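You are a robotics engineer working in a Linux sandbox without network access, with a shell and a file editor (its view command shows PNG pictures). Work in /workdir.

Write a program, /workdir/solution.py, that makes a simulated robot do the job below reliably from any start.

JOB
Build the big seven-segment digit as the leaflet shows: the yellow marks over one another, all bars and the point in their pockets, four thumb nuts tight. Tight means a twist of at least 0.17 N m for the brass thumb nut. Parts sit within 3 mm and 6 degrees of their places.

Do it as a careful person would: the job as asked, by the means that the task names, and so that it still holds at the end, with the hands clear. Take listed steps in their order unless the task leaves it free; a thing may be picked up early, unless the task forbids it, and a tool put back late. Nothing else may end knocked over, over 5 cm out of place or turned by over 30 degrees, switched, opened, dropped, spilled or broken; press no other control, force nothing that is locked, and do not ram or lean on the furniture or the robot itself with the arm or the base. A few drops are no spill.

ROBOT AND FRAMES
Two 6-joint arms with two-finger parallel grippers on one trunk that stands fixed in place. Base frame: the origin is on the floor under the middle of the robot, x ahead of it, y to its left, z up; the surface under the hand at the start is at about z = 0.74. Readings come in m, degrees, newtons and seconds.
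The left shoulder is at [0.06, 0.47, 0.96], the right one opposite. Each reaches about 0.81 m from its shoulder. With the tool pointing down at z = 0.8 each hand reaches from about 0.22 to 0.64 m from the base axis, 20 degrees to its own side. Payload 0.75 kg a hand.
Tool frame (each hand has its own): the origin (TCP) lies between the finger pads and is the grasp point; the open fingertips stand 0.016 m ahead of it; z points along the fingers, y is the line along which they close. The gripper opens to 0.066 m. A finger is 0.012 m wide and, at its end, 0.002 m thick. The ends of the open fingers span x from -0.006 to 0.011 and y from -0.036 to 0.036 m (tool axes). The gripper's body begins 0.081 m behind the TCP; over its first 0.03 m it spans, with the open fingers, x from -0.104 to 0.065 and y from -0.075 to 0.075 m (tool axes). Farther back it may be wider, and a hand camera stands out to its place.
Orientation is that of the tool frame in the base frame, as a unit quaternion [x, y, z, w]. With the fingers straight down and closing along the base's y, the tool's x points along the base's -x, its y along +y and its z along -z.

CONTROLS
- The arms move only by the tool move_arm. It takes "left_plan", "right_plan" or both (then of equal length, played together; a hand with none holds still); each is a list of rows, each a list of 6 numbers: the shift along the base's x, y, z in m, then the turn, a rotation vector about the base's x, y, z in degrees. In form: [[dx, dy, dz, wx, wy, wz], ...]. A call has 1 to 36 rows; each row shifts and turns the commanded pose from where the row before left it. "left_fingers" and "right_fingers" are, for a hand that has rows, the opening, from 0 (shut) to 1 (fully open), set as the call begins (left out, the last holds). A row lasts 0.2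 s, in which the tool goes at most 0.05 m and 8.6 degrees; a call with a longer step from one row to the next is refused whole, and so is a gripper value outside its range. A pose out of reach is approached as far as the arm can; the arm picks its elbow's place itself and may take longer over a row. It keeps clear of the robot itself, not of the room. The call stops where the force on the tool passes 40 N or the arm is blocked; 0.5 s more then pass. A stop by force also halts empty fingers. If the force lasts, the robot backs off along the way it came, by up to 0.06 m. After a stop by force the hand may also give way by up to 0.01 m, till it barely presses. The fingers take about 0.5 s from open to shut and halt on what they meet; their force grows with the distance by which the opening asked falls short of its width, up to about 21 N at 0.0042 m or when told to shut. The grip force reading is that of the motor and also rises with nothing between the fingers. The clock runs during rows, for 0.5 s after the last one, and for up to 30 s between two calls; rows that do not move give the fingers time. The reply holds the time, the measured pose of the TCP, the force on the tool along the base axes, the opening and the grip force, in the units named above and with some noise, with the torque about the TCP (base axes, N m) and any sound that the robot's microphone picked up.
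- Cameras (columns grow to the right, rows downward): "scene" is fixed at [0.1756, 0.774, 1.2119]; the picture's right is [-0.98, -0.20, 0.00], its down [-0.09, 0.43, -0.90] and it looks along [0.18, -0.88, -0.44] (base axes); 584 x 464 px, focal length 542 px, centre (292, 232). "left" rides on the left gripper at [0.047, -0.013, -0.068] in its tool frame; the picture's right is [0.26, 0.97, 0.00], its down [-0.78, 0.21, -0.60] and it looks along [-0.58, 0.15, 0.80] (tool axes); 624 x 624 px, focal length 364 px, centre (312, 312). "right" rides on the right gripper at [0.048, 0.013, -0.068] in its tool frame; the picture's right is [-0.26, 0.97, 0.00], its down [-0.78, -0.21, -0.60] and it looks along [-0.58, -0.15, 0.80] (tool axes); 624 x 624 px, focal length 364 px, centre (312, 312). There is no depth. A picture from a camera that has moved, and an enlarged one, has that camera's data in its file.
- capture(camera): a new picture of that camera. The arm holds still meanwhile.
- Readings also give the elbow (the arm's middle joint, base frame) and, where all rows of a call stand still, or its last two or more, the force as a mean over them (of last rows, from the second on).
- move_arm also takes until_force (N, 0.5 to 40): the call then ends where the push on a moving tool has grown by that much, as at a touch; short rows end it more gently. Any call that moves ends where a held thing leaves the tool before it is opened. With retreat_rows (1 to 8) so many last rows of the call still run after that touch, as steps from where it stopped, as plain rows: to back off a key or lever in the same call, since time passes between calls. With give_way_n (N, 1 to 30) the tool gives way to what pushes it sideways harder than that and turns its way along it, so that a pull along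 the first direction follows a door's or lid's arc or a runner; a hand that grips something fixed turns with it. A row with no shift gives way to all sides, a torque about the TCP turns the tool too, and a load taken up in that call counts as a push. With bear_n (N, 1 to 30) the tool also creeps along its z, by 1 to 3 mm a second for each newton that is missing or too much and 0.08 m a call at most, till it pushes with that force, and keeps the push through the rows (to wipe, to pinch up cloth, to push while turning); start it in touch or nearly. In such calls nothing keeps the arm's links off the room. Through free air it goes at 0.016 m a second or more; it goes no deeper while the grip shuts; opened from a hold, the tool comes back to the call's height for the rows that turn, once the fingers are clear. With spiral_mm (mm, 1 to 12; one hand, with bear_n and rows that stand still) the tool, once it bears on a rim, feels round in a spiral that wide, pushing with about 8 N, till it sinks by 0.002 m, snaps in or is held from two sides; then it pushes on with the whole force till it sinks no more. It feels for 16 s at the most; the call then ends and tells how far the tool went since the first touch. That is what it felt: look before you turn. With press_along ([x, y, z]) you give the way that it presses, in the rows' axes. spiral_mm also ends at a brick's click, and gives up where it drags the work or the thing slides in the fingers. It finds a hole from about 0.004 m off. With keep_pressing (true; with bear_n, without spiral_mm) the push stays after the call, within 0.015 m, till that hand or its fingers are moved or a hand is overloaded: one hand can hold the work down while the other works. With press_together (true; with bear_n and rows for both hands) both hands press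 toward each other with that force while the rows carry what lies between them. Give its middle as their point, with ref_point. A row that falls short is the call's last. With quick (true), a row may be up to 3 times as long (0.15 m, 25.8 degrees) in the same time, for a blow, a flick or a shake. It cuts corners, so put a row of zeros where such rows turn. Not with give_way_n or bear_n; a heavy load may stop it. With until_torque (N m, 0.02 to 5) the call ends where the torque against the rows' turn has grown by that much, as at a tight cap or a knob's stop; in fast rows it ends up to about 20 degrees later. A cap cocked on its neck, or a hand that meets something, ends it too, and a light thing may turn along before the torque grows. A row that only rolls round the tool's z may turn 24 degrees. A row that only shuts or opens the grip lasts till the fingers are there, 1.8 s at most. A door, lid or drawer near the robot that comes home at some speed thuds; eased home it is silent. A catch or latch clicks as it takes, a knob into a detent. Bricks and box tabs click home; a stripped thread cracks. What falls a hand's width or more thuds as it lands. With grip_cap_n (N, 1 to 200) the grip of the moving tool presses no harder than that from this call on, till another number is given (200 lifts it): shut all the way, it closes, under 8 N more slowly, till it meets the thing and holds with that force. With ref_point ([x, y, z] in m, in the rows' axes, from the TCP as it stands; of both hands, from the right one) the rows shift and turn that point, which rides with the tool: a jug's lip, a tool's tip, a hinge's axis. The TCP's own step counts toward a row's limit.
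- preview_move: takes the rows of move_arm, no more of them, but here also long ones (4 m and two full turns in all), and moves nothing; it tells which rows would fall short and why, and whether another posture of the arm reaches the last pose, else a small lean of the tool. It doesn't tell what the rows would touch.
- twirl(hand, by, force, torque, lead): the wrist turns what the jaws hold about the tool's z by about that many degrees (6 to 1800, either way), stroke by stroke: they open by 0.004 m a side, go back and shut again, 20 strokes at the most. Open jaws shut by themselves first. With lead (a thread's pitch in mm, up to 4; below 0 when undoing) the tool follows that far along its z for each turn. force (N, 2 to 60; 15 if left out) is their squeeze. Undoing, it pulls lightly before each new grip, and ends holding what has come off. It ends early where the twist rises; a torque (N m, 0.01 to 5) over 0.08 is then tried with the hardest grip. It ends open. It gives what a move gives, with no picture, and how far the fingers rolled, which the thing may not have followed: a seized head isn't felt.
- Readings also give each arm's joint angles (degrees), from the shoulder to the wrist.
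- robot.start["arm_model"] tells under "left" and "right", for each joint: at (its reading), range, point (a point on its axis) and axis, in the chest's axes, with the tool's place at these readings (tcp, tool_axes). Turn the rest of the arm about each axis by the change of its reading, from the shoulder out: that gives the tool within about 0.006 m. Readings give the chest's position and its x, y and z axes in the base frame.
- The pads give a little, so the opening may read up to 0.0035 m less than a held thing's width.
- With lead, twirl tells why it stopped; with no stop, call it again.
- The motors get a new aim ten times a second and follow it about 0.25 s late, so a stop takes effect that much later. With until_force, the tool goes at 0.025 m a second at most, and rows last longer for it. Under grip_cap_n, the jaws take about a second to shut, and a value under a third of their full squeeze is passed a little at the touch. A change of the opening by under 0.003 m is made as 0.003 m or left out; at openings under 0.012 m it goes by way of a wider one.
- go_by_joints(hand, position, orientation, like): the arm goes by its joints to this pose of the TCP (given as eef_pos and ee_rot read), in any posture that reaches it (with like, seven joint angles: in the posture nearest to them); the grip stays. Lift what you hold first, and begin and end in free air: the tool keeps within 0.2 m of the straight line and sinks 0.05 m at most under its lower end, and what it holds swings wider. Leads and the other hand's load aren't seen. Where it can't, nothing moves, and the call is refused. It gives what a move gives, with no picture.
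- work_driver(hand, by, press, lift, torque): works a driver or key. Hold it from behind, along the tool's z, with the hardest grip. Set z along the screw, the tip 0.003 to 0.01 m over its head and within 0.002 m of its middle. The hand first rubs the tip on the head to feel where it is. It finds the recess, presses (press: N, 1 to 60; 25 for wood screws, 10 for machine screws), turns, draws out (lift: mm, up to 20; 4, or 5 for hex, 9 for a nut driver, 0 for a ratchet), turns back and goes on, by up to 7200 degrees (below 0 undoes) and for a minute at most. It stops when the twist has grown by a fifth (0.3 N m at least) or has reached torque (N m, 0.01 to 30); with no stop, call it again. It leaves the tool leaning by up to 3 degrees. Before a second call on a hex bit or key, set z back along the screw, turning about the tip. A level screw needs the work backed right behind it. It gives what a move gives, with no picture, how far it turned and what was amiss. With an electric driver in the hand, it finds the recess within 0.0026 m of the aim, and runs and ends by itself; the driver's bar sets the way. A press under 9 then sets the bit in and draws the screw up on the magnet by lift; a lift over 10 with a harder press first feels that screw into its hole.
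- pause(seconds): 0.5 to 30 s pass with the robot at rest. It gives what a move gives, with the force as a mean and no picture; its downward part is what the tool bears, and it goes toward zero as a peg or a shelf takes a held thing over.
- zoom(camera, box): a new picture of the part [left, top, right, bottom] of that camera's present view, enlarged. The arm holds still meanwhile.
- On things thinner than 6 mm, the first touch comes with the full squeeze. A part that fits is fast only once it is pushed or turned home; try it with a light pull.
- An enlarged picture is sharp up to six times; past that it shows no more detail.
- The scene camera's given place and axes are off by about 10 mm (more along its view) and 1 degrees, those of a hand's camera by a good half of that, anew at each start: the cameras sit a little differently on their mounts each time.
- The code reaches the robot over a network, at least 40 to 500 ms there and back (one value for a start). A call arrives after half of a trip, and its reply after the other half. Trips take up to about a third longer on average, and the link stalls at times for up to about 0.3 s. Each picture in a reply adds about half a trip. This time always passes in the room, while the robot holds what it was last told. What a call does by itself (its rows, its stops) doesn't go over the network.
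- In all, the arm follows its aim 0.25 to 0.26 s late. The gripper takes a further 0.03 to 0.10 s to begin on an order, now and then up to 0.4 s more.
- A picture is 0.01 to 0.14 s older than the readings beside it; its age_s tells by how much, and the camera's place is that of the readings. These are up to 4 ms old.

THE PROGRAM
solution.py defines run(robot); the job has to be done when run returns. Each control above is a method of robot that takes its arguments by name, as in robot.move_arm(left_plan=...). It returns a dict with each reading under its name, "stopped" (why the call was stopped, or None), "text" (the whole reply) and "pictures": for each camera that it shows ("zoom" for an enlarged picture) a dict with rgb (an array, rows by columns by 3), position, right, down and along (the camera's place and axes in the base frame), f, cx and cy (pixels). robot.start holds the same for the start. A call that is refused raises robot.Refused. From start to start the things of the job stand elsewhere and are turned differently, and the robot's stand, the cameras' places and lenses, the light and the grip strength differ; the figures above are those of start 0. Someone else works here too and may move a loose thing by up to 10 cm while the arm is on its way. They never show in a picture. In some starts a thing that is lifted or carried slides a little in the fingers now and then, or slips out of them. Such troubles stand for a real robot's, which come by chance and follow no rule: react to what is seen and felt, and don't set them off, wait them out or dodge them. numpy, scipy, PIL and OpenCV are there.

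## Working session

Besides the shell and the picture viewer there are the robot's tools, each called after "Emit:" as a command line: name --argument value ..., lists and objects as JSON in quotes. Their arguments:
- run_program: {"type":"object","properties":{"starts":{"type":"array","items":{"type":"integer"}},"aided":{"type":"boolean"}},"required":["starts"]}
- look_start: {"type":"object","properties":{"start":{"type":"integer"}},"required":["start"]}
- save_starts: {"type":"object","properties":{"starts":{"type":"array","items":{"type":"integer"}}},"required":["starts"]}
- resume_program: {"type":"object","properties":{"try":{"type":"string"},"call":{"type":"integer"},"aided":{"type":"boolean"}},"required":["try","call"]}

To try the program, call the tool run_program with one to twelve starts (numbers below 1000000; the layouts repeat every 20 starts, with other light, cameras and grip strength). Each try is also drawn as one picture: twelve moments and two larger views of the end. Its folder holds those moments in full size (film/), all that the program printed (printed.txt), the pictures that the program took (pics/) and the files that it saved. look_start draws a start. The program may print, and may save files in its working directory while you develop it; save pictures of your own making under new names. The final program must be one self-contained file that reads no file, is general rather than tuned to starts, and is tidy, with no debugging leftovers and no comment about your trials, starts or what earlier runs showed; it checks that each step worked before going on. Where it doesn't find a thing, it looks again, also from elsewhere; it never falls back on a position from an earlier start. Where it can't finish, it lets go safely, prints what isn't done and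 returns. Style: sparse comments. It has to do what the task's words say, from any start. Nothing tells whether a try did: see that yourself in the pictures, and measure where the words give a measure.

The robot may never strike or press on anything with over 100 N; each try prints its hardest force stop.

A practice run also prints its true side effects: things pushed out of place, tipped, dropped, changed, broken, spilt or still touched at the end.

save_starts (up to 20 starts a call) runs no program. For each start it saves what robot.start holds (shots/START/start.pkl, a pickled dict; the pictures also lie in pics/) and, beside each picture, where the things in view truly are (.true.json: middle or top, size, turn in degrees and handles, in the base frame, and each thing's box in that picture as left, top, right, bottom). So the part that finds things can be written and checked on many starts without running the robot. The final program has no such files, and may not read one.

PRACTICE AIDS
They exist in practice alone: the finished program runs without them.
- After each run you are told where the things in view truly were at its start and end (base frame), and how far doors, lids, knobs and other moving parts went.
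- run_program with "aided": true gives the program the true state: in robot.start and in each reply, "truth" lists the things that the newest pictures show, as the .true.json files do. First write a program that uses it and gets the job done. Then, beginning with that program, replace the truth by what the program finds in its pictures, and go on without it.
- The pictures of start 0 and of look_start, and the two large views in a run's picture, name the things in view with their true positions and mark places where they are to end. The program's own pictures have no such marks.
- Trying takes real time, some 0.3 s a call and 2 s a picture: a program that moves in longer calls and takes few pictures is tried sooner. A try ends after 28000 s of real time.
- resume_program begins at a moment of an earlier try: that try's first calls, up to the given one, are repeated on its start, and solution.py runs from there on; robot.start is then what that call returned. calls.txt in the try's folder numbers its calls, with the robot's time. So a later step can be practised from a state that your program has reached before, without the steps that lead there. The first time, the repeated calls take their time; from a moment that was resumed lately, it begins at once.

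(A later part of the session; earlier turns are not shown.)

```bash
cd /workdir; cat src/d_outline.py src/e_world.py src/f_vision.py src/g_plates.py
```

```text
def block(x0, x1, y0, y1, z0, z1):
    return np.r_[raised(box(x0, x1, y0, y1), z0), raised(box(x0, x1, y0, y1), z1)]


BLADE = [(-3.5, 0, 16), (7.5, 0, 16), (-3.5, 2, 16), (7.5, 2, 16), (19, 5, -36), (19, 24, -36),
         (-27, 6, -48), (-27, 27, -48), (-27, 7, -60), (-27, 28, -60), (19, 7, -60), (19, 28, -60)]
KNUCKLE = [(x, y, z) for x, z in ((17, -33), (28, -43), (28, -54), (20, -81), (-20, -81), (-20, -33)) for y in (6, 28)]
HOUSING = [block(-22, 22, -75, 75, -107, -81), block(22, 65, -30, 30, -97, -70),
           block(-104, 30, -25, 25, -142, -98), block(-40, 40, -45, 45, -240, -107)]
FINGERTIP = np.array([2, 0, 16]) * MM


def finger_hulls(opening):
    return [(np.array(part) * MM + EY * opening / 2) * (1, side, 1) for part in (BLADE, KNUCKLE) for side in (1, -1)]


@functools.lru_cache(None)
def finger_solids(opening):
    return [hull_planes(hull) for hull in finger_hulls(opening)]


class Outline:
    """The room that a hand and its load take up, in the tool's frame, with a margin around each piece."""

    def __init__(self, opening, load=()):
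        hulls = [*finger_hulls(opening), *HOUSING, *load]
        margins = np.array([0, 0, 3, 3] + [5] * len(HOUSING) + [0] * len(load)) * MM
        solids = [hull_planes(hull) - (0, 0, 0, margin) for hull, margin in zip(hulls, margins)]
        self.planes, self.firsts = np.concatenate(solids), np.cumsum([0] + [len(solid) for solid in solids[:-1]])
        self.corners, self.margins = np.concatenate(hulls), np.repeat(margins, [len(hull) for hull in hulls])

    def distance(self, points):
        return np.maximum.reduceat(points @ self.planes[:, :3].T + self.planes[:, 3], self.firsts, axis=1).min()


TABLE, TRAY = 0.740, 0.749
TRAY_HALF = np.array([135, 380]) * MM
TRAY_RIM = np.array([a + (b - a) * share for a, b in itertools.pairwise(raised(box(-135, 135, -380, 380), 0)[[0, 1, 2, 3, 0]])
                     for share in np.linspace(0, 1, 120)])
RAILS = raised(np.array([(x, y) for x in (-74, -67, 67, 74) for y in range(110, 201, 5)]), 8)
PLATE_HALF = np.array([107, 62]) * MM


class Thing:
    def __init__(self, shape, pose):
        self.shape, self.pose, self.seat = shape, pose, None
        self.turned, self.tight = 0, False

    @property
    def middle(self):
        return apply(self.pose, self.shape.middle)

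    @property
    def solids(self):
        return [moved_planes(self.pose, planes) for planes in self.shape.solids]


class World:
    """Where the things lie, as last seen. A thing with a seat is built in, and moves with the base."""

    def __init__(self):
        self.things = []

    def all(self, *shapes):
        return [thing for thing in self.things if thing.shape in shapes]

    def loose(self, *shapes):
        return [thing for thing in self.all(*shapes) if thing.seat is None]

    @property
    def base(self):
        return self.all(BASE)[0].pose

    @property
    def topmost(self):
        """The last plate that was built in."""
        return max((plate for plate in self.all(*PLATES) if plate.seat is not None), key=lambda plate: plate.seat[2, 3])

    def put_base(self, pose):
        for thing in self.things:
            if thing.seat is not None:
                thing.pose = pose @ thing.seat

    def floor(self, points, plates=True):
        """The height of the table, tray or plate under these points."""
        local = apply(inv(self.base), points)
        level = np.where((np.abs(local[..., :2]) < TRAY_HALF).all(-1), TRAY, TABLE)
        for plate in self.all(*PLATES) if plates else ():
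            local = apply(inv(plate.pose), points)
            top = points[..., 2] - (local[..., 2] - plate.shape.top) / max(plate.pose[2, 2], 0.5)
            level = np.where((np.abs(local[..., :2]) < PLATE_HALF).all(-1), np.maximum(level, top), level)
        return level

    def solids(self, *but):
        return [solid for thing in self.things if thing not in but for solid in thing.solids]

    def cloud(self, *but):
        return np.concatenate([apply(thing.pose, thing.shape.cloud) for thing in self.things if thing not in but])

    def gauge(self, outline, *but):
        """A function that tells how much room a hand has at a pose: to the things, the table and the leaflet."""
        cloud, to_base = np.r_[apply(self.base, np.r_[TRAY_RIM, RAILS]), self.cloud(*but)], inv(self.base)

        def room(pose):
            corners = apply(pose, outline.corners)
            x, y, z = apply(to_base, corners).T
            leaflet = np.max([0.137 + 0.37 * z - 0.93 * x, np.abs(y - 0.09) - 0.26, z - 0.28], axis=0)
            neighbours = np.maximum(0.49 - y, z - 0.07)
            free = np.min([leaflet, neighbours, corners[:, 2] - self.floor(corners, False)], axis=0) - outline.margins
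            near = cloud[((cloud > corners.min(0) - 0.03) & (cloud < corners.max(0) + 0.03)).all(1)]
            return min(free.min(), outline.distance(apply(inv(pose), near)) if len(near) else 0.03)
        return room


def ramp(value, start, end):
    return np.clip((value - start) / (end - start), 0, 1)


def likeness(rgb, paint):
    """How much colours look like a paint rather than like the wooden tray, from 0 to 1."""
    logs = np.log(rgb + np.float32(8))
    warm, dry, light = logs[..., 0] - logs[..., 1], logs[..., 1] - logs[..., 2], rgb.mean(-1)
    if paint == GOLD:
        golden = np.maximum(ramp(dry - 1.6 * warm, 0.17, 0.37), ramp(dry, 0.68, 0.92))
        glare = ramp(rgb[..., :2].min(-1), 240, 250)
        return np.maximum(glare, golden * ramp(warm, -0.2, -0.05) * ramp(warm - 0.25 * dry, 0.5, 0.35))
    if paint == RED:
        return ramp(warm - 0.55 * dry, 0.08, 0.35)
    if paint == GREEN:
        return ramp(warm, 0, -0.2)
    if paint == PALE:
        return ramp(np.hypot(1.5 * (warm - 0.03), dry - 0.06), 0.36, 0.2) * ramp(light, 55, 85)
    if paint == DARK:
        return ramp(np.hypot(warm, dry - 0.05), 0.45, 0.25) * ramp(light, 130, 90)
    return np.ones_like(light)


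def hidden(eye, points, solids, margin=0.0):
    """Which points lie behind any of these convex solids, seen from the eye."""
    result = np.zeros(len(points), bool)
    rays = points - eye
    reach = 1 - 0.6 * MM / np.linalg.norm(rays, axis=1)
    for planes in solids:
        slope = rays @ planes[:, :3].T
        share = (margin - planes[:, :3] @ eye - planes[:, 3]) / np.where(slope == 0, 1e-12, slope)
        enter = np.where(slope < 0, share, 0).max(1)
        leave = np.where(slope >= 0, share, 1).min(1)
        result |= (enter < leave) & (enter < reach)
    return result


class Picture:
    """A hand camera's picture with the camera's true pose and whatever stands in front of the scene."""

    def __init__(self, data, pose, blockers=()):
        self.rgb = data['rgb'].astype(np.float32)
        self.size = np.array(self.rgb.shape[1::-1])
        self.focal, self.centre = data['f'], np.array([data['cx'], data['cy']]) - 0.5
        self.pose, self.blockers = pose, list(blockers)

    @property
    def eye(self):
        return self.pose[:3, 3]

    def local(self, points):
        return (points - self.eye) @ self.pose[:3, :3]

    def project(self, points):
        local = self.local(points)
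        return local[..., :2] / np.maximum(local[..., 2:], 1e-3) * self.focal + self.centre

    def on_level(self, pixels, z):
        """Where the rays through these pixels meet the level z."""
        flat = (np.asarray(pixels, float) - self.centre) / self.focal
        rays = np.concatenate([flat, np.ones_like(flat[..., :1])], -1) @ self.pose[:3, :3].T
        return self.eye + rays * (z - self.eye[2]) / np.minimum(rays[..., 2:], -1e-3)

    def shows(self, points, also=(), margin=0.7 * MM):
        pixels = self.project(points)
        inside = (pixels > 3).all(1) & (pixels < self.size - 4).all(1)
        inside[inside] = ~hidden(self.eye, points[inside], [*self.blockers, *also], margin)
        return inside

    def sample(self, pixels):
        pixels = pixels.astype(np.float32)
        return cv2.remap(self.rgb, pixels[..., 0], pixels[..., 1], cv2.INTER_LINEAR, borderMode=cv2.BORDER_REPLICATE)


def visible_edges(shape, pose, picture, others=()):
    """The model's edge points that the picture can show, and which of them lie on an outline."""
    eye = apply(inv(pose), picture.eye)
    toward = unit(eye - shape.points)
    a, b = (shape.face_a * toward).sum(1), (shape.face_b * toward).sum(1)
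    outline = (a * b < 0) | (shape.kinds == 2)
    chosen = np.flatnonzero(np.where(shape.kinds == 0, outline, np.maximum(a, b) > 0.1))
    chosen = chosen[picture.shows(apply(pose, shape.points[chosen]), others)]
    chosen = chosen[~hidden(eye, shape.points[chosen], shape.solids, -0.15 * MM)]
    return chosen, outline[chosen]


def find_edges(shape, pose, picture, chosen, outline, reach):
    """Looks across each edge for its image: the offsets in pixels, their quality and how the pose moves them."""
    points = apply(pose, shape.points[chosen])
    pixels, local = picture.project(points), picture.local(points)
    along = unit(picture.project(points + 1e-4 * shape.tangents[chosen] @ pose[:3, :3].T) - pixels)
    across = np.c_[along[:, 1], -along[:, 0]]
    inward = picture.project(points + 1e-4 * shape.inward[chosen] @ pose[:3, :3].T) - pixels
    across *= np.where((inward * across).sum(1) > 0, -1, 1)[:, None]
    scale = picture.focal / local[:, 2]
    width = max(reach * np.median(scale), 1.2)
    stride = max(0.5, width / 8)
    offsets = np.arange(-round(2.5 * width / stride) - 7, round(2.5 * width / stride) + 8) * stride
    line = pixels[:, None] + across[:, None] * offsets[:, None]
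    colours = sum(picture.sample(line + along[:, None] * shift) for shift in (-1.5, 0, 1.5)) / 3
    colours = cv2.GaussianBlur(colours, (7, 1), 1.2)
    slope = np.linalg.norm(np.gradient(colours, axis=1), axis=2)
    inner, outer = np.roll(colours, 4, 1), np.roll(colours, -4, 1)
    quality = ramp(np.linalg.norm(inner - outer, axis=2) / (colours.mean(2) + 40), 0.04, 0.25)
    for paint in set(shape.paints[chosen]) - {ANY}:
        rows = shape.paints[chosen] == paint
        within, without = likeness(inner[rows], paint), likeness(outer[rows], paint)
        match = np.where(outline[rows, None], within * (1 - 0.7 * without), np.maximum(within, without))
        quality[rows] *= 0.08 + 0.92 * ramp(match, 0.05, 0.7)
    quality *= (slope > np.roll(slope, 1, 1)) & (slope >= np.roll(slope, -1, 1))
    quality[:, :4] = quality[:, -4:] = 0
    rows, best = np.arange(len(chosen)), (quality * np.exp(-0.5 * (offsets / width) ** 2)).argmax(1).clip(1, None)
    before, peak, after = (slope[rows, best + k] for k in (-1, 0, 1))
    found = offsets[best] + stride * np.clip((before - after) / np.minimum(2 * (before + after) - 4 * peak, -1e-6), -1, 1)
    push = np.c_[across, -(across * local[:, :2]).sum(1) / local[:, 2]] * scale[:, None] @ picture.pose[:3, :3].T
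    noise = np.hypot(0.3, 0.1 * MM * scale)
    jacobian = np.c_[push, np.cross(points - pose[:3, 3], push)]
    return np.c_[found / noise, quality[rows, best], np.maximum(0.35 * width / noise, 1.5), jacobian / noise[:, None]]


class Fit:
    """A model's pose as fitted to pictures; support is the share of its edges that were found there."""

    def __init__(self, shape, pictures, guess, spread, reaches, others=(), axes=np.eye(3), start=None):
        self.shape, self.pose = shape, guess if start is None else start
        self.support, self.matches, self.knowledge = 0.0, 0.0, np.zeros((6, 6))
        scaled = np.kron(np.eye(2), axes.T) / (np.array(spread) * np.repeat([MM, np.pi / 180], 3))[:, None]
        prior = scaled.T @ scaled
        for reach in reaches:
            seen = [(picture, *visible_edges(shape, self.pose, picture, others)) for picture in pictures]
            found = [find_edges(shape, self.pose, *view, reach * MM) for view in seen if len(view[1]) > 3]
            if not found:
                self.support, self.matches = 0.0, 0.0
                break
            table = np.concatenate(found)
            (offset, quality, tolerance), jacobian = table[:, :3].T, table[:, 3:]
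            step, pull = np.zeros(6), prior @ gap(guess, self.pose)
            for _ in range(6):
                weight = quality / (1 + ((offset - jacobian @ step) / tolerance) ** 2)
                weight *= min(1, 25 * len(found) / (weight.sum() + 1e-9)) / (tolerance / 1.5)
                self.knowledge = jacobian.T @ (jacobian * weight[:, None])
                step = np.linalg.solve(self.knowledge + prior, jacobian.T @ (weight * offset) + pull)
            self.pose = nudged(self.pose, step)
            self.matches = (np.sqrt(quality) * (np.abs(offset - jacobian @ step) < 3)).sum()
            self.support = self.matches / len(table)
        self.doubt = np.sqrt(np.diag(np.linalg.inv(self.knowledge + prior)))


COARSE, FINE = (9, 6, 3, 1.5, 0.7, 0.4), (2.5, 1.2, 0.6, 0.3)


def blobs(picture, paint, least=12):
    """Outlines of the patches of this paint."""
    mask = (likeness(cv2.blur(picture.rgb, (3, 3)), paint) > 0.5).astype(np.uint8)
    mask = cv2.morphologyEx(mask, cv2.MORPH_OPEN, np.ones((3, 3), np.uint8))
    outlines = cv2.findContours(mask, cv2.RETR_EXTERNAL, cv2.CHAIN_APPROX_NONE)[0]
    return [outline[:, 0] for outline in outlines if cv2.contourArea(outline) >= least]


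def extent(points):
    """Middle, length, width and heading of the smallest level rectangle around these points."""
    middle, (length, width), heading = cv2.minAreaRect((points[:, :2] / MM).astype(np.float32))
    if length < width:
        length, width, heading = width, length, heading + 90
    return np.r_[np.array(middle) * MM, points[0, 2]], length, width, heading


def plates_in(picture, shapes, levels=(-0.012, 0.012, 0.036, 0.06)):
    """Fits of the plates whose yellow marks show in the picture."""
    face = np.array([(x, y, 0.0) for x in (-78, -70, 70, 85) for y in (-25, 0, 25)]) * MM
    found = {}
    for outline, level in itertools.product(blobs(picture, GOLD, 150), levels):
        middle, length, width, heading = extent(picture.on_level(outline, TRAY + level))
        if not (45 < length < 95 and 7 < width < 0.55 * length):
            continue
        for shape, side in itertools.product(shapes, (90, -90)):
            rotation = turn(EZ, heading + side)
            guess = frame(middle - rotation @ shape.mark, rotation)
            probes = apply(guess, face + EZ * shape.mark[2])
            probes = probes[picture.shows(probes)]
            if len(probes) < 4 or likeness(picture.sample(picture.project(probes)[None]), shape.paint).mean() < 0.6:
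                continue
            fit = Fit(shape, [picture], guess, (20, 20, 20, 6, 6, 6), COARSE)
            if fit.support > 0.6 and fit.matches > max(90, found[shape].matches if shape in found else 0):
                found[shape] = fit
    return found


def cross_matrix(v):
    return np.cross(np.eye(3), v)


class Sighting:
    """A plate's pose relative to a hand camera, at known joint readings."""

    def __init__(self, picture, fit):
        self.q, self.shape, self.seen = picture.q, fit.shape, inv(picture.pose) @ fit.pose
        carried = np.block([[np.eye(3), -cross_matrix(fit.pose[:3, 3] - picture.eye)], [np.zeros((3, 3)), np.eye(3)]])
        wobble = carried @ np.diag(np.repeat([0.35 * MM, np.radians(0.08)], 3) ** 2) @ carried.T
        self.weights = np.linalg.cholesky(np.linalg.inv(np.linalg.inv(fit.knowledge + np.eye(6) * 100) + wobble)).T


def calibrate(arm, sightings, plates, fixed_base, trusted):
    """Finds the arm's joint offsets and camera mount, and the plates' poses; returns each sighting's misfit."""
    shapes = [shape for shape in plates if any(sighting.shape is shape for sighting in sightings)]
    level = {shape: frame(plates[shape][:3, 3] * (1, 1, 0) + EZ * TRAY, turn(EZ, yaw_of(plates[shape]))) for shape in shapes}
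    degree = np.pi / 180
    spread = [np.full(6, 2 * degree), np.repeat([5 * MM, 0.7 * degree], 3), np.array([25 if fixed_base else 0.1] * 2 + [25]) * MM]
    for shape in shapes:
        loose = 1e-4 if fixed_base else 1
        tilt = 0.001 if angle(plates[shape][:3, 2], plates[BASE][:3, 2]) < 1.5 and trusted else 1
        spread.append([loose, loose, 1e-5, 1e-4, 1e-4, loose] if shape is BASE else [1, 1, 1, tilt, tilt, 1])
    spread = np.concatenate(spread)

    def adopt(x):
        x = x * spread
        arm.offset, arm.mount, arm.shift = x[:6], nudged(arm.nominal_mount, x[6:12]), x[12:15]
        plates.update({shape: nudged(level[shape], step) for shape, step in zip(shapes, x[15:].reshape(-1, 6))})
        return np.array([s.weights @ gap(arm.pose_at(s.q) @ arm.mount @ s.seen, plates[s.shape]) for s in sightings])

    x, trust = np.zeros(len(spread)), np.ones((len(sightings), 1))
    for tolerance in (300, 30, 10, 5, 4, 4):
        misfit = adopt(x)
        slopes = np.array([((adopt(x + step) - misfit) * trust).ravel() * 1e4 for step in np.eye(len(x)) * 1e-4])
        x = x - np.linalg.solve(slopes @ slopes.T + np.eye(len(x)), slopes @ (misfit * trust).ravel() + x)
        trust = (1 + (adopt(x) ** 2).sum(1, keepdims=True) / tolerance ** 2) ** -0.5
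    return np.linalg.norm(adopt(x), axis=1)
```

```bash
cd /workdir; cat src/h_parts.py src/i_hand.py
```

```text
def postures(shape):
    """Orientations in which a small part may be found."""
    def around(tilt, axis, span, step):
        return [turn(EZ, yaw) @ turn(axis, tilt) for yaw in range(0, span, step)]
    if shape is SPACER:
        return [np.eye(3)] + around(90, EY, 180, 15) + around(50, EY, 360, 30)
    if shape is NUT:
        return [rotation for tilt in (0, 180) for rotation in around(tilt, EY, 30, 10)] + [
            rotation for tilt in (27, 42, 56, 88) for rotation in around(tilt, EY, 360, 24)]
    if shape is POINT:
        return [np.eye(3), turn(EY, 180)] + around(85, EY, 360, 20)
    return around(0, EX, 180, 8) + around(180, EX, 180, 12) + around(88, EX, 360, 12)


def resting(shape, rotation, middle, floor):
    """The pose with the shape's middle over this place and its lowest corner on the floor."""
    lowest = ((shape.corners - shape.middle) @ rotation[2]).min()
    return frame(np.r_[middle[:2], floor - lowest] - rotation @ shape.middle, rotation)


class PaintMap:
    """A picture's likeness to one paint, at a coarse scale, for matching silhouettes."""
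    BORDER = 120

    def __init__(self, picture, paint):
        distance = norm(picture.on_level(picture.size * (0.5, 0.4), TRAY) - picture.eye)
        self.picture, self.zoom = picture, min(1.0, 1500 * min(distance, 0.4) / picture.focal)
        small = cv2.resize(picture.rgb, None, fx=self.zoom, fy=self.zoom, interpolation=cv2.INTER_AREA)
        self.map = np.pad(likeness(cv2.GaussianBlur(small, (3, 3), 0.6), paint), self.BORDER).astype(np.float32)
        for outline in cv2.findContours((self.map > 0.5).astype(np.uint8), cv2.RETR_LIST, cv2.CHAIN_APPROX_NONE)[0]:
            if 0 < cv2.contourArea(outline, True) < (0.011 * picture.focal * self.zoom / min(distance, 0.4)) ** 2:
                cv2.fillPoly(self.map, [outline], 1)

    def pixels(self, points):
        return (self.picture.project(points) + 0.5) * self.zoom - 0.5 + self.BORDER

    def source(self, pixels):
        return (np.asarray(pixels) - self.BORDER + 0.5) / self.zoom - 0.5

    def outlines(self, hulls, pose):
        return [cv2.convexHull(self.pixels(apply(pose, hull)).clip(-9e3, 9e3).astype(np.float32))[:, 0] for hull in hulls]

    def match(self, shape, pose, slack=0):
        """How well the silhouette covers paint and only paint, and the pose moved to where it does so best."""
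        outlines = self.outlines(shape.hulls, pose)
        low = np.concatenate(outlines).min(0).astype(int) - 4
        mask = np.zeros(np.minimum(np.concatenate(outlines).max(0).astype(int) + 6 - low, 200)[::-1], np.uint8)
        for outline in outlines:
            cv2.fillConvexPoly(mask, ((outline - low) * 8).astype(np.int32), 1, shift=3)
        (left, top), (height, width) = low - slack, np.array(mask.shape) + 2 * slack
        window = self.map[max(top, 0):top + height, max(left, 0):left + width]
        if window.shape != (height, width):
            return 0.0, pose
        rim = cv2.dilate(mask, np.ones((7, 7), np.uint8)) - cv2.dilate(mask, np.ones((3, 3), np.uint8))
        template = (mask / max(mask.sum(), 1) - 0.8 * rim / max(rim.sum(), 1)).astype(np.float32)
        _, score, _, where = cv2.minMaxLoc(cv2.matchTemplate(window, template, cv2.TM_CCORR))
        middle = apply(pose, shape.middle)
        return score, moved(pose, self.picture.on_level(self.source(self.pixels(middle) + where - slack), middle[2]) - middle)

    def erase(self, hulls, pose):
        if self.picture.local(apply(pose, np.concatenate(hulls)))[:, 2].min() > 0.01:
            for outline in self.outlines(hulls, pose):
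                cv2.fillConvexPoly(self.map, outline.round().astype(np.int32), 0)
                cv2.polylines(self.map, [outline.round().astype(np.int32)], True, 0, 4)


def fit_resting(world, shape, pictures, guess, leeway, others=()):
    """Fits a part that lies on something: its lowest corner stays at the height that it has in the guess."""
    floor, flat = apply(guess, shape.corners)[:, 2].min(), abs(guess[2, 2]) > 0.995
    fit, tilt = None, 0.3 if flat else 10
    for reaches in ((leeway, leeway * 0.6, 0.8), (0.8, 0.4, 0.25)):
        fit = Fit(shape, pictures, guess, (6, 6, 0.5, tilt, tilt, 12), reaches, others, start=fit and fit.pose)
        guess = resting(shape, (guess if flat else fit.pose)[:3, :3], apply(fit.pose, shape.middle), floor)
    if shape in (SPACER, POINT):
        x, y, _ = fit.pose[:3, 2]
        heading = yaw_of(guess) if flat else math.degrees(math.atan2(y, x))
        fit.pose[:3, :3] = guess[:3, :3] if flat else turn(EZ, heading) @ turn(EY, tilt_of(fit.pose))
    corners = apply(fit.pose, shape.corners)
    inset = apply(fit.pose, shape.middle + 0.75 * (shape.corners - shape.middle))
    fit.afloat = abs((corners[:, 2] - world.floor(inset)).min())
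    return fit


def identify(world, paints, shapes, pixel):
    """The best fit of any of these shapes, in any posture, around a pixel."""
    picture, best = paints.picture, None
    spot = picture.on_level(pixel, TRAY + 0.012)
    spot = picture.on_level(pixel, world.floor(spot) + 0.012)
    for floor in set(world.floor(spot + raised(circle(0, 0, 16, 6), 0)).round(3)):
        guesses = []
        for shape in shapes:
            for rotation in postures(shape):
                guess = resting(shape, rotation, spot, floor)
                middle = apply(guess, shape.middle)
                guess = moved(guess, picture.on_level(pixel, middle[2]) - middle)
                guesses.append((*paints.match(shape, guess, 24 if shape is BAR else 10), shape))
        guesses = sorted((entry for entry in guesses if entry[0] > 0.3), key=lambda entry: -entry[0])
        upright = [entry for entry in guesses if entry[1][2, 2] > 0.99][:3]
        for _, guess, shape in upright + [entry for entry in guesses[:8] if entry[1][2, 2] < 0.99]:
            fit = fit_resting(world, shape, [picture], guess, 2.5)
            fit.cover = paints.match(shape, fit.pose)[0]
            fit.merit = fit.support + 0.6 * fit.cover + 0.04 * (guess[2, 2] > 0.99) - 0.15 * ramp(fit.afloat, 0.003, 0.008)
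            if best is None or fit.merit > best.merit:
                best = fit
    return best


def parts_in(world, picture, shapes):
    """Fits of the loose small parts of these shapes, all of one paint, that the picture shows whole."""
    paints, found = PaintMap(picture, shapes[0].paint), []
    for thing in world.things:
        if thing.seat is not None and thing.shape in shapes:
            paints.erase(thing.shape.hulls, thing.pose)
        elif thing.shape in PLATES and NUT in shapes:
            paints.erase([thing.shape.points[thing.shape.paints == GOLD]], thing.pose)
    tried = np.zeros(paints.map.shape, np.uint8)
    for _ in range(60):
        solid = cv2.morphologyEx((paints.map > 0.5).astype(np.uint8), cv2.MORPH_CLOSE, np.ones((3, 3), np.uint8))
        solid = cv2.morphologyEx(solid, cv2.MORPH_OPEN, np.ones((5, 5), np.uint8))
        _, thickness, _, pixel = cv2.minMaxLoc(cv2.distanceTransform(solid, cv2.DIST_L2, 3) * (tried == 0))
        if thickness < 2:
            break
        labels = cv2.connectedComponents(solid)[1]
        blob = labels == labels[pixel[::-1]]
        spot = picture.on_level(paints.source(pixel), TRAY + 0.012)
        pixel_size = picture.local(spot)[2] / picture.focal / paints.zoom
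        x, y, _ = apply(inv(world.base), spot)
        sprawls = np.ptp(np.argwhere(blob), axis=0).max() * pixel_size > (0.16 if BAR in shapes else 0.07)
        if sprawls or not (-0.24 < x < (0.16 if -0.15 < y < 0.33 else 0.24) and -0.47 < y < 0.5):
            tried[blob] = 1
            continue
        cv2.circle(tried, pixel, int(np.clip(0.011 / pixel_size, 3, 60)), 1, -1)
        fit = identify(world, paints, shapes, paints.source(pixel)) if thickness * pixel_size > 0.003 else None
        if fit and fit.support > 0.55 and fit.cover > 0.5 and fit.matches > 25:
            paints.erase(fit.shape.hulls, fit.pose)
            if in_view(picture, fit, 1.5 if fit.shape is POINT else 1.05):
                found.append(fit)
    return found


def in_view(picture, thing, swell, others=()):
    """Whether the picture shows the whole of a thing's place, swollen by this factor."""
    shape = thing.shape
    return picture.shows(apply(thing.pose, shape.middle + swell * (shape.cloud[::5] - shape.middle)), others).all()


LEVERS = (0.05, 0.05, 0.02)


def valid(q):
    return np.isfinite(q).all(-1)


@functools.lru_cache(None)
def orientations(yaws, pitches, rolls=(0,)):
    return np.array([frame(rotation=pointing(*angles)) for angles in itertools.product(yaws, pitches, rolls)])


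class Hand(Arm):
    """An arm with its camera and its load, moving among the things of the world."""

    def __init__(self, robot, side, world):
        super().__init__(robot, side)
        self.world, self.lens = world, robot.start['pictures'][side]
        self.held, self.grip, self.parked, self.calibrated = None, None, False, False

    def placed(self, data, q=None, width=None):
        """The picture with its camera at the place that the calibration gives."""
        q = self.refined(self.q, camera_pose(data) @ inv(self.nominal_mount), 2e-4) if q is None else q
        tool, width = self.pose_at(q), self.width if width is None else width
        picture = Picture(data, tool @ self.mount, [moved_planes(tool, planes) for planes in finger_solids(round(width, 4))])
        picture.q, picture.data, picture.tool, picture.width = q, data, tool, width
        return picture

    def snap(self, middle=None, radius=0.0):
        """A picture; with a middle, an enlarged one of what lies within the radius."""
        whole = self.placed(self.lens, self.q)
        half = 1e3 if middle is None else max(52, radius * whole.focal / max(whole.local(middle)[2], 0.01))
        if half > 0.4 * whole.size.min():
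            data = self.robot.capture(camera=self.side)['pictures'][self.side]
        else:
            pixel = np.clip(whole.project(middle), half, whole.size - half)
            data = self.robot.zoom(camera=self.side, box=np.r_[pixel - half, pixel + half].round().astype(int).tolist())['pictures']['zoom']
        note(side=self.side, q=self.q, width=self.width, things=describe(self.world), held=self.held and (self.held.shape.name, self.grip))  #dbg
        return self.placed(data)

    def outline(self):
        load = []
        if self.held:
            (x0, y0, z0), (x1, y1, z1) = self.held.shape.corners.min(0) / MM, self.held.shape.corners.max(0) / MM
            load = [apply(self.grip, block(x0, x1, y0, y1, z0, z1))]
        return Outline(self.width, load)

    def travel(self, q):
        """Goes to these joint positions on the lowest path that is free."""
        if not valid(q):
            raise Trouble('the ' + self.side + ' arm cannot reach that far')
        room = self.world.gauge(self.outline(), self.held) if self.world.things else lambda pose: 1
        needed = min(0.018, room(self.pose) - 2 * MM, room(self.pose_at(q)) - 2 * MM)
        detours = [[end - np.radians(lift) * np.eye(6)[1] for end in (self.q, q)] for lift in (0, 4, 8, 13, 20)]
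        tucked = [np.r_[end[0], np.radians([-8, 98]), end[3:]] for end in (self.q, q)]
        best = None
        for stops in detours + [[detours[2][0], *tucked, detours[2][1]]]:
            path = [self.q, *stops, q]
            least = min(room(self.pose_at(between)) for a, b in itertools.pairwise(path)
                        for between in np.linspace(a, b, 2 + int(np.abs(b - a) @ (40, 40, 30, 15, 15, 9))))
            if best is None or least > best[0]:
                best = least, [b for a, b in itertools.pairwise(path) if norm(b - a) > 1e-6]
            if least > needed:
                break
        if best[0] < min(needed, 0.004):
            raise Trouble('no free path for the ' + self.side + ' hand')
        self.parked = False
        self.through(best[1], 0.75 if self.held else 1)

    def open_wide(self):
        if self.width < FULL_OPENING - 0.004:
            self.fingers(FULL_OPENING)

    def park(self):
        if not self.parked:
            self.travel(self.solve(frame((0.25, 0.45 * self.sign, 1.0), pointing(0))))
            self.parked = True
        if not self.synced:
            self.synchronise()

    def lift(self, height):
        """Goes straight up, as far as the arm reaches."""
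        rises = np.linspace(0, height, 2 + int(max(height, 0) / 0.008))[1:]
        path = list(itertools.takewhile(valid, self.solve(np.array([moved(self.pose, EZ * rise) for rise in rises]))))
        if path and height > 0:
            self.through(path)

    def viewpoints(self, target, distance, turned):
        """Joint positions from which the camera sees the target past the fingers, and how obliquely."""
        sight = unit([-0.29, 0.075 * self.sign, 0.95])
        poses = moved(turned @ frame(-self.mount[:3, 3] - distance * sight), target)
        q, oblique = self.solve(poses), np.degrees(np.arccos(-turned[:, 2, :3] @ sight))
        keep = valid(q) & (q[:, 2] > 0.55) & (np.abs(q[:, 5]) < 2.7) & (oblique < 44)
        return q[keep], oblique[keep]

    def look(self, target, distance, radius=None, unlike=None):
        """A picture of the target from above, or None; with `unlike`, from another side than that eye's."""
        q, oblique = self.viewpoints(target, distance, orientations(range(-180, 180, 15), range(-40, 41, 10), (-15, 0, 15)))
        cost = np.abs(q - self.q) @ (1, 1, 1, 0.6, 0.6, 0.3) + (oblique / 20) ** 2
        if unlike is not None:
            cost += [8 * ramp(angle((self.pose_at(one) @ self.mount)[:3, 3] - target, unlike - target), 35, 10) for one in q]
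        room = self.world.gauge(self.outline(), self.held)
        for one in q[np.argsort(cost)[:60]]:
            if room(self.pose_at(one)) > 0.015:
                self.travel(one)
                return self.snap() if radius is None else self.snap(target, radius)
        return None

    def error(self, goal, at):
        return gap(goal @ frame(at), self.pose @ frame(at))

    def height(self, goal, at):
        return -self.error(goal, at)[2]

    def sink(self, goal, at, height, tolerance, levers=LEVERS, touching=False):
        """Lowers the tool's point `at` along the goal's vertical, to this height over it; False if it is held up."""
        push = 0.0
        for step in range(45):
            error = self.error(goal, at)
            above, aside = -error[2] - height, norm(error[:2]) + levers[2] * abs(error[5]) / 2
            note(err=error.copy(), lag=push, phase='touch' if touching else 'sink')  #dbg
            if above < 0.8 * MM and (aside < tolerance + step * 3e-5 or above < -2 * MM):
                return True
            feed = np.clip((0.9 if touching else 0.6) * above, 1.5 * MM, 15 * MM)
            feed *= above > 0.8 * MM and aside < tolerance + 0.2 * above + step * 3e-5
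            care = 1 if above < 0.012 else 0.4
            self.nudge(np.r_[error[:2], -feed, error[3:]], at, levers, push * (feed > 0), care, touching)
            progress = self.error(goal, at)[2] - error[2]
            if feed and progress < 0.5 * feed and (self.force[2] > 6 or push > 3.5 * MM):
                note(err=self.error(goal, at), lag=push, phase='held')  #dbg
                return False
            if feed:
                push = push + MM if progress < 0.5 * feed else max(0.0, push - 0.5 * progress)
        return False

    def settle(self, goal, at, tolerance):
        for _ in range(4):
            error = self.error(goal, at)
            if norm(error[:3] * (1, 1, 0.7)) < tolerance:
                break
            self.nudge(error, at, LEVERS, care=0.5)

    def pass_rim(self, goal, at, height, spread, levers, attempts):
        """Gets the load past a rim that it may meet at this height, by setting it down at one spot after another."""
        for attempt in attempts:
            aim = moved(goal, turn(EZ, 137.5 * attempt) @ EX * spread * math.sqrt(max(attempt - 1, 0)))
            self.sink(aim, at, height + 2 * MM, 0.7 * MM, levers)
            if self.sink(aim, at, height - 5 * MM, 3 * MM, levers, True) or self.height(aim, at) < height - 2.4 * MM:
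                return True
            error = self.error(aim, at)
            self.nudge(np.r_[error[:2], 3 * MM, error[3:]], at, levers, touching=True)
            print(f'[{(-error[2] - height) * 1e3:.1f} {error[0] * 1e3:.1f},{error[1] * 1e3:.1f}]', end='')  #dbg
        return False
```

```bash
cd /workdir; cat src/j_plan.py src/k_sight.py
```

```text
HOVER = 0.05
AROUND = range(0, 360, 30)
# Per shape: the point between the pads, the headings along which they close, the width, and a surcharge.
GRIPS = {
    SPACER: [((0, 0, 10), AROUND, 15, 0)],
    NUT: [((0, 0, 9.5), AROUND, 24.1, 0)],
    POINT: [((0, 0, 16.5), AROUND, 14, 0)],
    BAR: [((0, 0, 16.5), (90, 270), 14, 0), ((9, 0, 16.5), (90, 270), 14, 1), ((-9, 0, 16.5), (90, 270), 14, 1),
          ((0, 0, 16), (0, 180), 52, 5)],
    BOARD: [((CHIP_X, 0, 9), (0, 180), 14, 0), ((CHIP_X, 0, 9), (90, 270), 26, 5)],
    REFLECTOR: [((0, 0, 5.5), (0, 180), 22, 0)],
}


@functools.lru_cache(None)
def grasps(shape):
    """All tool poses on a shape, in its frame, with their widths and surcharges."""
    rows = [(frame(np.array(point) * MM, pointing(heading - 90, pitch)) @ frame(EZ * 2.5 * MM - FINGERTIP), width * MM, extra)
            for point, headings, width, extra in GRIPS[shape] for heading in headings for pitch in np.arange(-180, 180, 7.5)]
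    return tuple(np.array(column) for column in zip(*rows))


def strain(hand, poses, rise=HOVER):
    """How awkward these tool poses are for a hand; infinite where it cannot come down to them."""
    cost = np.full(poses.shape[:-2], np.inf)
    steep = poses[..., 2, 2] < -0.59
    q, above = hand.solve(poses[steep]), hand.solve(moved(poses[steep], EZ * rise))
    edge = np.degrees(np.minimum(np.minimum(q, above) - LOWEST, HIGHEST - np.maximum(q, above)))
    tilt = np.degrees(np.arccos(np.clip(-poses[steep][:, 2, 2], -1, 1)))
    total = (tilt / 32) ** 2 + (np.clip(1 - edge / (10, 10, 26, 20, 12, 15), 0, 1) ** 2).sum(1) * 3
    cost[steep] = np.where(edge.min(1) > 3, total, np.inf)
    return cost


class Plan:
    def __init__(self, cost, hand, grasp, width, goal):
        self.cost, self.hand, self.grasp, self.width, self.goal, self.final = cost, hand, grasp, width, goal, False


def plan_carry(hands, world, thing, goals, surcharges, rise, whim):
    """The easiest way for one hand to take a thing to one of the goals without touching anything else, or None.

    A whim above zero shuffles the options, so that a way that has failed is not tried over and over.
    """
    poses, widths, extras = grasps(thing.shape)
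    holders = [hand for hand in hands if hand.held is thing]
    if holders:
        hands, poses, widths, extras = holders, inv(holders[0].grip)[None], [holders[0].width + MM], 0
    chance, options = np.random.default_rng(whim), []
    surcharges = surcharges + min(whim, 4) * chance.random(len(goals))
    for number, hand in enumerate(hands):
        pick = (np.zeros(1) if holders else strain(hand, thing.pose @ poses)) + extras + min(whim, 4) * chance.random(len(poses))
        usable = np.flatnonzero(np.isfinite(pick))
        total = pick[usable] + strain(hand, goals[:, None] @ poses[usable], rise) + surcharges[:, None]
        goal, grasp = np.nonzero(np.isfinite(total))
        options.append(np.c_[total[goal, grasp], np.full(len(goal), number), usable[grasp], goal])
    options = np.concatenate(options)
    gauges, known, best = {}, {}, None

    def crowding(pose, width, *but):
        key = (pose.round(4) + 0.0).tobytes(), width, but
        if key not in known:
            if key[1:] not in gauges:
                gauges[key[1:]] = world.gauge(Outline(min(width + 0.011, FULL_OPENING)), *but)
            room = gauges[key[1:]](moved(pose, EZ * 2.5 * MM))
            known[key] = ramp(room, 5 * MM, 2.5 * MM) + 20 * ramp(room, 2.5 * MM, 0) if room > 0.5 * MM else np.inf
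        return known[key]

    for cost, *indices in options[np.argsort(options[:, 0])[:30000]]:
        if (best and cost >= best.cost) or len(known) > 900:
            break
        number, grasp, goal = map(int, indices)
        cost += 0 if holders else crowding(thing.pose @ poses[grasp], widths[grasp])
        cost += crowding(goals[goal] @ poses[grasp], widths[grasp], thing) if np.isfinite(cost) else 0
        if cost < (best.cost if best else np.inf):
            best = Plan(cost, hands[number], poses[grasp], widths[grasp], goals[goal])
    return best


def effort(hands, shape, starts, goals, surcharges, rise):
    """For each start, the least strain of carrying a shape on to a goal."""
    poses, _, extras = grasps(shape)
    least = np.full(len(starts), np.inf)
    for hand in hands:
        place = (strain(hand, goals[:, None] @ poses, rise) + surcharges[:, None]).min(0) + extras
        usable = np.isfinite(place)
        if usable.any():
            least = np.minimum(least, (strain(hand, starts[:, None] @ poses[usable]) + place[usable]).min(1))
    return least


def turned(pose, yaws):
    return np.array([pose @ frame(rotation=turn(EZ, yaw)) for yaw in yaws])


def variants(shape, pose):
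    """The poses in which a shape looks the same as in this one."""
    if shape in PLATES:
        return pose[None]
    poses = turned(pose, (0, 180) if shape is BAR else range(0, 360, 15))
    return np.r_[poses, poses @ frame(EZ * shape.height, turn(EY, 180))] if shape is SPACER else poses


def plate_places(world, plate):
    """Where a plate can be put down: around its place in the kit, with a surcharge for going off it."""
    side, cloud = 1 if plate.shape is BOARD else -1, world.cloud(plate)
    places, surcharges = [], []
    for x, y, yaw in itertools.product((0, -13, -26, 13), (0, -13, -24), (0, -7, 7)):
        place = world.base @ frame(np.array([x, (155 + y) * side, 8 * (side > 0)]) * MM, turn(EZ, yaw))
        hindrance = (np.abs(apply(inv(place), cloud))[:, :2] < PLATE_HALF + 4 * MM).all(1).any()
        places += list(turned(place, (0, 180)))
        surcharges += [math.hypot(x, y, 2 * yaw) / 25 + 80 * hindrance] * 2
    return np.array(places), np.array(surcharges)


def free_spots(world, thing):
    """Level, free spots on the tray or on a plate that lies firmly, the handiest first, and their surcharges."""
    grid = [(x, y) for x in (-108, -40, 0, 40, 108) for y in (*range(92, 360, 40), *range(-92, -300, -40))]
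    spots = [(spot, 0) for spot in apply(world.base, raised(np.array(grid), 0))]
    for plate in world.all(BASE, BOARD):
        if tilt_of(plate.pose) < 1.5 and (plate.seat is None or world.topmost.shape is BASE):
            tops = apply(plate.pose, raised(np.array([(28, 0), (0, 42), (0, -42), (-50, 42), (-50, -42)]), plate.shape.top / MM))
            spots += [(spot, 0.5 if plate.shape is BOARD else 4) for spot in tops]
    others = np.r_[world.cloud(thing), apply(world.base, RAILS)]
    footprint = raised(circle(0, 0, thing.shape.radius / MM + 3, 12), 0)
    free = [(spot, extra) for spot, extra in spots if np.abs(world.floor(spot + footprint) - spot[2]).max() < 2 * MM
            and np.linalg.norm((others[others[:, 2] > spot[2] + 0.003] - spot)[:, :2], axis=1).min() > thing.shape.radius + 0.01]
    return sorted(free, key=lambda entry: norm(entry[0] - thing.middle) + 1.3 * norm(entry[0] - world.base[:3, 3]))[:26]


def part_places(world, thing):
    """Where a small part can be put down: upright and, if it is not upright now, on its side and on its head."""
    shape, tilt, spots = thing.shape, tilt_of(thing.pose), free_spots(world, thing)
    roll = 0 if shape is BAR else min(AROUND, key=lambda yaw: abs(thing.pose[2, :3] @ turn(EZ, yaw)[:, 0]))
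    stages = [[np.eye(3), turn(EX, 180)] if shape is SPACER else [np.eye(3)],
              [turn(EX, side) @ turn(EZ, -roll) for side in (90, -90)], [turn(EX, 180)]]
    for rotations in stages[:1 + (tilt > 25) + (tilt > 120 and shape is not SPACER)] if spots else ():
        places = [resting(shape, turn(EZ, yaw) @ rotation, spot, spot[2])
                  for spot, _ in spots for rotation in rotations for yaw in AROUND]
        yield np.array(places), np.repeat([extra for _, extra in spots], len(places) // len(spots))


def plan_relay(hands, world, thing, goal, rise, whim):
    """A way to a place where the thing can be gripped anew, and from which its goal is easier to reach."""
    goals = variants(thing.shape, goal)
    places, costs, extras, worth = np.zeros((0, 4, 4)), [], [], np.zeros(len(goals))
    for stage, surcharges in [plate_places(world, thing)] if thing.shape in PLATES else part_places(world, thing):
        aims = goals, worth
        onward = 2.5 + surcharges + np.minimum(effort(hands, thing.shape, stage, *aims, rise), 100)
        best = np.argsort(onward)[:96]
        goals, worth = np.r_[goals, stage[best]], np.r_[worth, onward[best]]
        places, costs, extras = np.r_[places, stage], np.r_[costs, onward], np.r_[extras, 2.5 + surcharges]
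    checked = []
    while len(places) and len(checked) < 10:
        plan = plan_carry(hands, world, thing, places, costs, HOVER, whim)
        if not plan:
            break
        there, later = Thing(thing.shape, plan.goal), World()
        later.things = [there] + [other for other in world.things if other is not thing]
        onward = plan_carry(hands, later, there, *aims, rise, 0)
        unlike = np.abs(places - plan.goal)
        chosen = unlike.sum((1, 2)).argmin()
        hitch = max(extras[chosen] + (onward.cost if onward else 90) - costs[chosen], 0)
        plan.cost += hitch
        checked.append(plan)
        if hitch < 1:
            break
        costs[(unlike[:, :3, 3].max(1) < 0.008) & (unlike[:, :3, :3].max((1, 2)) < (0.1 if thing.shape in PLATES else 0.6))] += hitch
    return min(checked, key=lambda plan: plan.cost, default=None)


def plan_next(hands, world, thing, goal, rise, whim):
    """The next leg of a thing's way to its goal, or None; `final` tells whether it ends there."""
    goals = variants(thing.shape, goal)
    direct = plan_carry(hands, world, thing, goals, np.zeros(len(goals)), rise, whim)
    if direct:
        direct.final = True
    relay = None if direct and direct.cost < 3.5 else plan_relay(hands, world, thing, goal, rise, whim)
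    return min((plan for plan in (direct, relay) if plan and plan.cost < 80), key=lambda plan: plan.cost, default=None)


def turning_poses(centre, pitch, yaws):
    """Tool poses that pinch a point and swing around the vertical through it."""
    return np.array([frame(centre, pointing(yaw, pitch)) @ frame(EZ * (2.5 * MM - FINGERTIP[2])) for yaw in yaws])


class Strokes:
    """A hand's clockwise sweep around a nut, from the first to the last heading; short strokes end at the finish."""

    def __init__(self, hand, pitch, first, last, finish):
        self.hand, self.pitch, self.first, self.last, self.finish = hand, pitch, first, last, finish


def plan_strokes(hands, world, nut, centre, opening, whim):
    room, chance, best = world.gauge(Outline(opening), nut), np.random.default_rng(whim), (np.inf, None)
    for hand, pitch in itertools.product(hands, np.arange(-52.5, 53, 7.5)):
        x, y, _ = centre - hand.shoulder
        outward, sweep = math.degrees(math.atan2(y, x)), 150 if pitch == 0 else 60
        yaws = outward + np.arange(sweep, -sweep - 1, -7.5)
        poses = turning_poses(centre, pitch, yaws)
        strains = strain(hand, poses, 0.035)
        free = [np.isfinite(cost) and room(pose) > 2 * MM for cost, pose in zip(strains, poses)]
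        for usable, run in itertools.groupby(range(len(yaws)), free.__getitem__):
            run = list(run)
            if usable and len(run) > 4:
                finish = min(yaws[run[4:]], key=lambda yaw: abs(yaw - outward + 7))
                cost = 60 / (len(run) - 1) + strains[run].mean() + abs(finish - outward) / 15 + min(whim, 3) * chance.random()
                if cost < best[0]:
                    best = cost, Strokes(hand, pitch, yaws[run[0]], yaws[run[-1]], finish)
    return best[1]


GROUPS = ((SPACER,), (NUT,), (BAR, POINT))
LOOKOUTS = [(-0.08, 0.32), (0.08, 0.32), (0, 0.41)]
SEARCH_GRID = [(x, y, 0) for x in (-0.08, 0.06, 0.18) for y in (-0.41, -0.28, -0.14, 0, 0.14, 0.28, 0.41)]


def kin(shape):
    return next((shapes for shapes in GROUPS if shape in shapes), (shape,))


def levelled(pose, z):
    return frame(np.r_[pose[:2, 3], z], turn(EZ, yaw_of(pose)))


class Workplace:
    """Both hands and what they know of the work."""

    def __init__(self, robot):
        self.robot, self.world = robot, World()
        self.hands = [Hand(robot, side, self.world) for side in ('left', 'right')]

    def use(self, hand):
        for other in self.hands:
            if other is not hand:
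                other.park()
        return hand

    def nearest_hands(self, point):
        return sorted(self.hands, key=lambda hand: norm(hand.shoulder - point))

    def first_views(self):
        for hand in self.hands:
            yield hand.placed(hand.lens)
        for x, y in itertools.product((0.42, 0.3, 0.52), (0, 0.12, -0.12, 0.25, -0.25)):
            hand = self.use(self.nearest_hands(np.array([x, y + MM, TRAY]))[0])
            q, oblique = hand.viewpoints(np.array([x, y, TRAY]), 0.37, orientations(range(-60, 61, 20), range(-20, 11, 10)))
            if len(q):
                hand.travel(q[np.argmax(oblique)])
                yield hand.snap()

    def find_base(self):
        for picture in self.first_views():
            fit = plates_in(picture, (BASE,), (-0.036, -0.012, 0.012, 0.036, 0.06)).get(BASE)
            if fit:
                self.world.things.append(Thing(BASE, levelled(fit.pose, TRAY)))
                self.world.things[0].seat = np.eye(4)
                return
        raise Trouble('the base is nowhere to be seen')

    def varied_views(self, hand):
        """Joint positions that show the plates, each as unlike those before as can be."""
        room, turned = self.world.gauge(hand.outline()), orientations(range(-180, 180, 30), (-30, 0, 30), (-25, 0, 25))
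        targets = apply(self.world.base, [(0, 0, 0.01), (0, 0.12 * hand.sign, 0.01)])
        views = np.array([q for target in targets for q in hand.viewpoints(target, 0.25, turned)[0]
                          if hand.pose_at(q)[2, 3] > 0.885 and room(hand.pose_at(q)) > 0.028])
        scaled = views * (1, 2, 1.5, 1.5, 1.5, 0.6)
        chosen = [np.argmin(np.abs(views[:, 3:] - (0, 1.2, 0)).sum(1))]
        while len(chosen) < 16:
            chosen.append(np.argmax(np.min([np.linalg.norm(scaled - scaled[k], axis=1) for k in chosen], axis=0)))
        return views[chosen]

    def calibrate(self, hand):
        """Learns how the arm and its camera differ from their readings, from pictures of the plates."""
        views, pictures, sightings = self.varied_views(self.use(hand)), [], []
        second = hand is not self.hands[0]
        plates = {thing.shape: thing.pose for thing in self.world.all(*PLATES) if second}
        for batch in (views[:8], views[8:12], views[12:]):
            for q in sorted(batch, key=lambda q: q[5]):
                hand.travel(q)
                pictures.append(hand.snap())
                for shape, fit in plates_in(pictures[-1], PLATES).items():
                    sightings.append(Sighting(pictures[-1], fit))
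                    plates.setdefault(shape, fit.pose)
            if BASE not in plates or len({id(sighting.q) for sighting in sightings}) < 6:
                continue
            misfit = calibrate(hand, sightings, plates, second, False)
            for reaches in (COARSE[1:], FINE):
                views_now = [hand.placed(picture.data, picture.q, picture.width) for picture in pictures]
                fits = [(picture, Fit(shape, [picture], pose, (5, 5, 5, 1.5, 1.5, 1.5), reaches))
                        for picture in views_now for shape, pose in plates.items()]
                refined = [Sighting(picture, fit) for picture, fit in fits if fit.support > 0.6 and fit.matches > 70]
                misfit = calibrate(hand, refined, plates, second, True) if len(refined) > 7 else [99]
            print('calibration', hand.side, len(misfit), np.median(misfit).round(1), np.max(misfit).round(1))  #dbg
            if np.median(misfit) < 3:
                self.world.things = [Thing(shape, pose) for shape, pose in plates.items()] + self.world.loose(SPACER, NUT, BAR, POINT)
                self.world.all(BASE)[0].seat = np.eye(4)
                return
        raise Trouble('the ' + hand.side + ' camera could not be calibrated')

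    def plate_in(self, picture, shape):
        """A plate's pose, found by its mark or else near where it was; None if the picture does not show it."""
        marked = list(plates_in(picture, (shape,)).values())
        for guess in marked + self.world.all(shape):
            fit = Fit(shape, [picture], guess.pose, (6, 6, 4, 2, 2, 3), COARSE[1:], self.world.solids(*self.world.all(shape)))
            if fit.support > 0.7 and fit.matches > 70:
                return fit.pose
        return None

    def observe(self, picture, groups=GROUPS):
        """Brings the list of loose things up to date with a picture."""
        world = self.world
        carried = [hand.held for hand in self.hands]
        for shapes in groups:
            if shapes[0] in PLATES:
                found = [Thing(shapes[0], pose) for pose in [self.plate_in(picture, shapes[0])] if pose is not None]
            else:
                found = [Thing(fit.shape, fit.pose) for fit in parts_in(world, picture, shapes)]
            for old in world.loose(*shapes):
                replaced = any(new.shape in PLATES or norm(new.middle - old.middle) < 0.012 for new in found)
                if old not in carried and (replaced or in_view(picture, old, 1.6, world.solids(old))):
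                    world.things.remove(old)
            world.things += found

    def look(self, target, distance, radius=None, hands=None, unlike=None):
        for hand in hands or self.nearest_hands(target):
            if not hand.held:
                hand.open_wide()
            picture = self.use(hand).look(target, distance, radius, unlike)
            if picture:
                return picture
        return None

    def survey(self, hand):
        for x, y in LOOKOUTS:
            picture = self.look(apply(self.world.base, (x, y * hand.sign, 0)), 0.29, hands=[hand])
            if picture:
                self.observe(picture)

    def search(self, shape, near, wanted, views):
        """Looks around a place, and ever farther from it, till so many loose things of this shape are known."""
        spots = [near] + sorted(apply(self.world.base, SEARCH_GRID), key=lambda spot: norm(spot - near))
        for spot, distance in [(spot, distance) for distance in (0.28, 0.19) for spot in spots][:views]:
            if len(self.world.loose(shape)) >= wanted:
                return
            picture = self.look(spot, distance)
            if picture:
                self.observe(picture, [kin(shape)])

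    def check_base(self, picture):
        """Measures the place of what is built so far, if the picture shows enough of it."""
        world, plate = self.world, self.world.topmost
        others = world.solids(*[thing for thing in world.all(*PLATES, SPACER) if thing.seat is not None and plate.shape is not BASE], plate)
        fit = Fit(plate.shape, [picture], levelled(world.base, TRAY) @ plate.seat, (1.5, 1.5, 0.4, 0.15, 0.15, 0.4), FINE, others)
        print(f'base s{fit.support:.2f} n{fit.matches:.0f}', E6(gap(fit.pose, plate.pose)), end=' ')  #dbg
        if fit.support > 0.6 and fit.matches > 25:
            world.put_base(fit.pose @ inv(plate.seat))
        elif fit.support < 0.4 and fit.matches > 80 * fit.support > 0:
            raise Trouble('the base has moved')

    def relocate_base(self):
        plate = self.world.topmost
        for distance in (0.26, 0.33, 0.2):
            picture = self.look(plate.middle, distance)
            pose = picture and self.plate_in(picture, plate.shape)
            if pose is not None:
                self.world.put_base(levelled(pose @ inv(plate.seat), TRAY))
                return self.check_base(picture)
        raise Trouble('the base is nowhere to be seen')

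    def prepare(self):
        for hand in self.hands:
            hand.synchronise()
        if not self.world.things:
            self.find_base()
        for hand in self.hands:
            if not hand.calibrated:
                self.calibrate(hand)
                hand.calibrated = True
            self.survey(hand)
```

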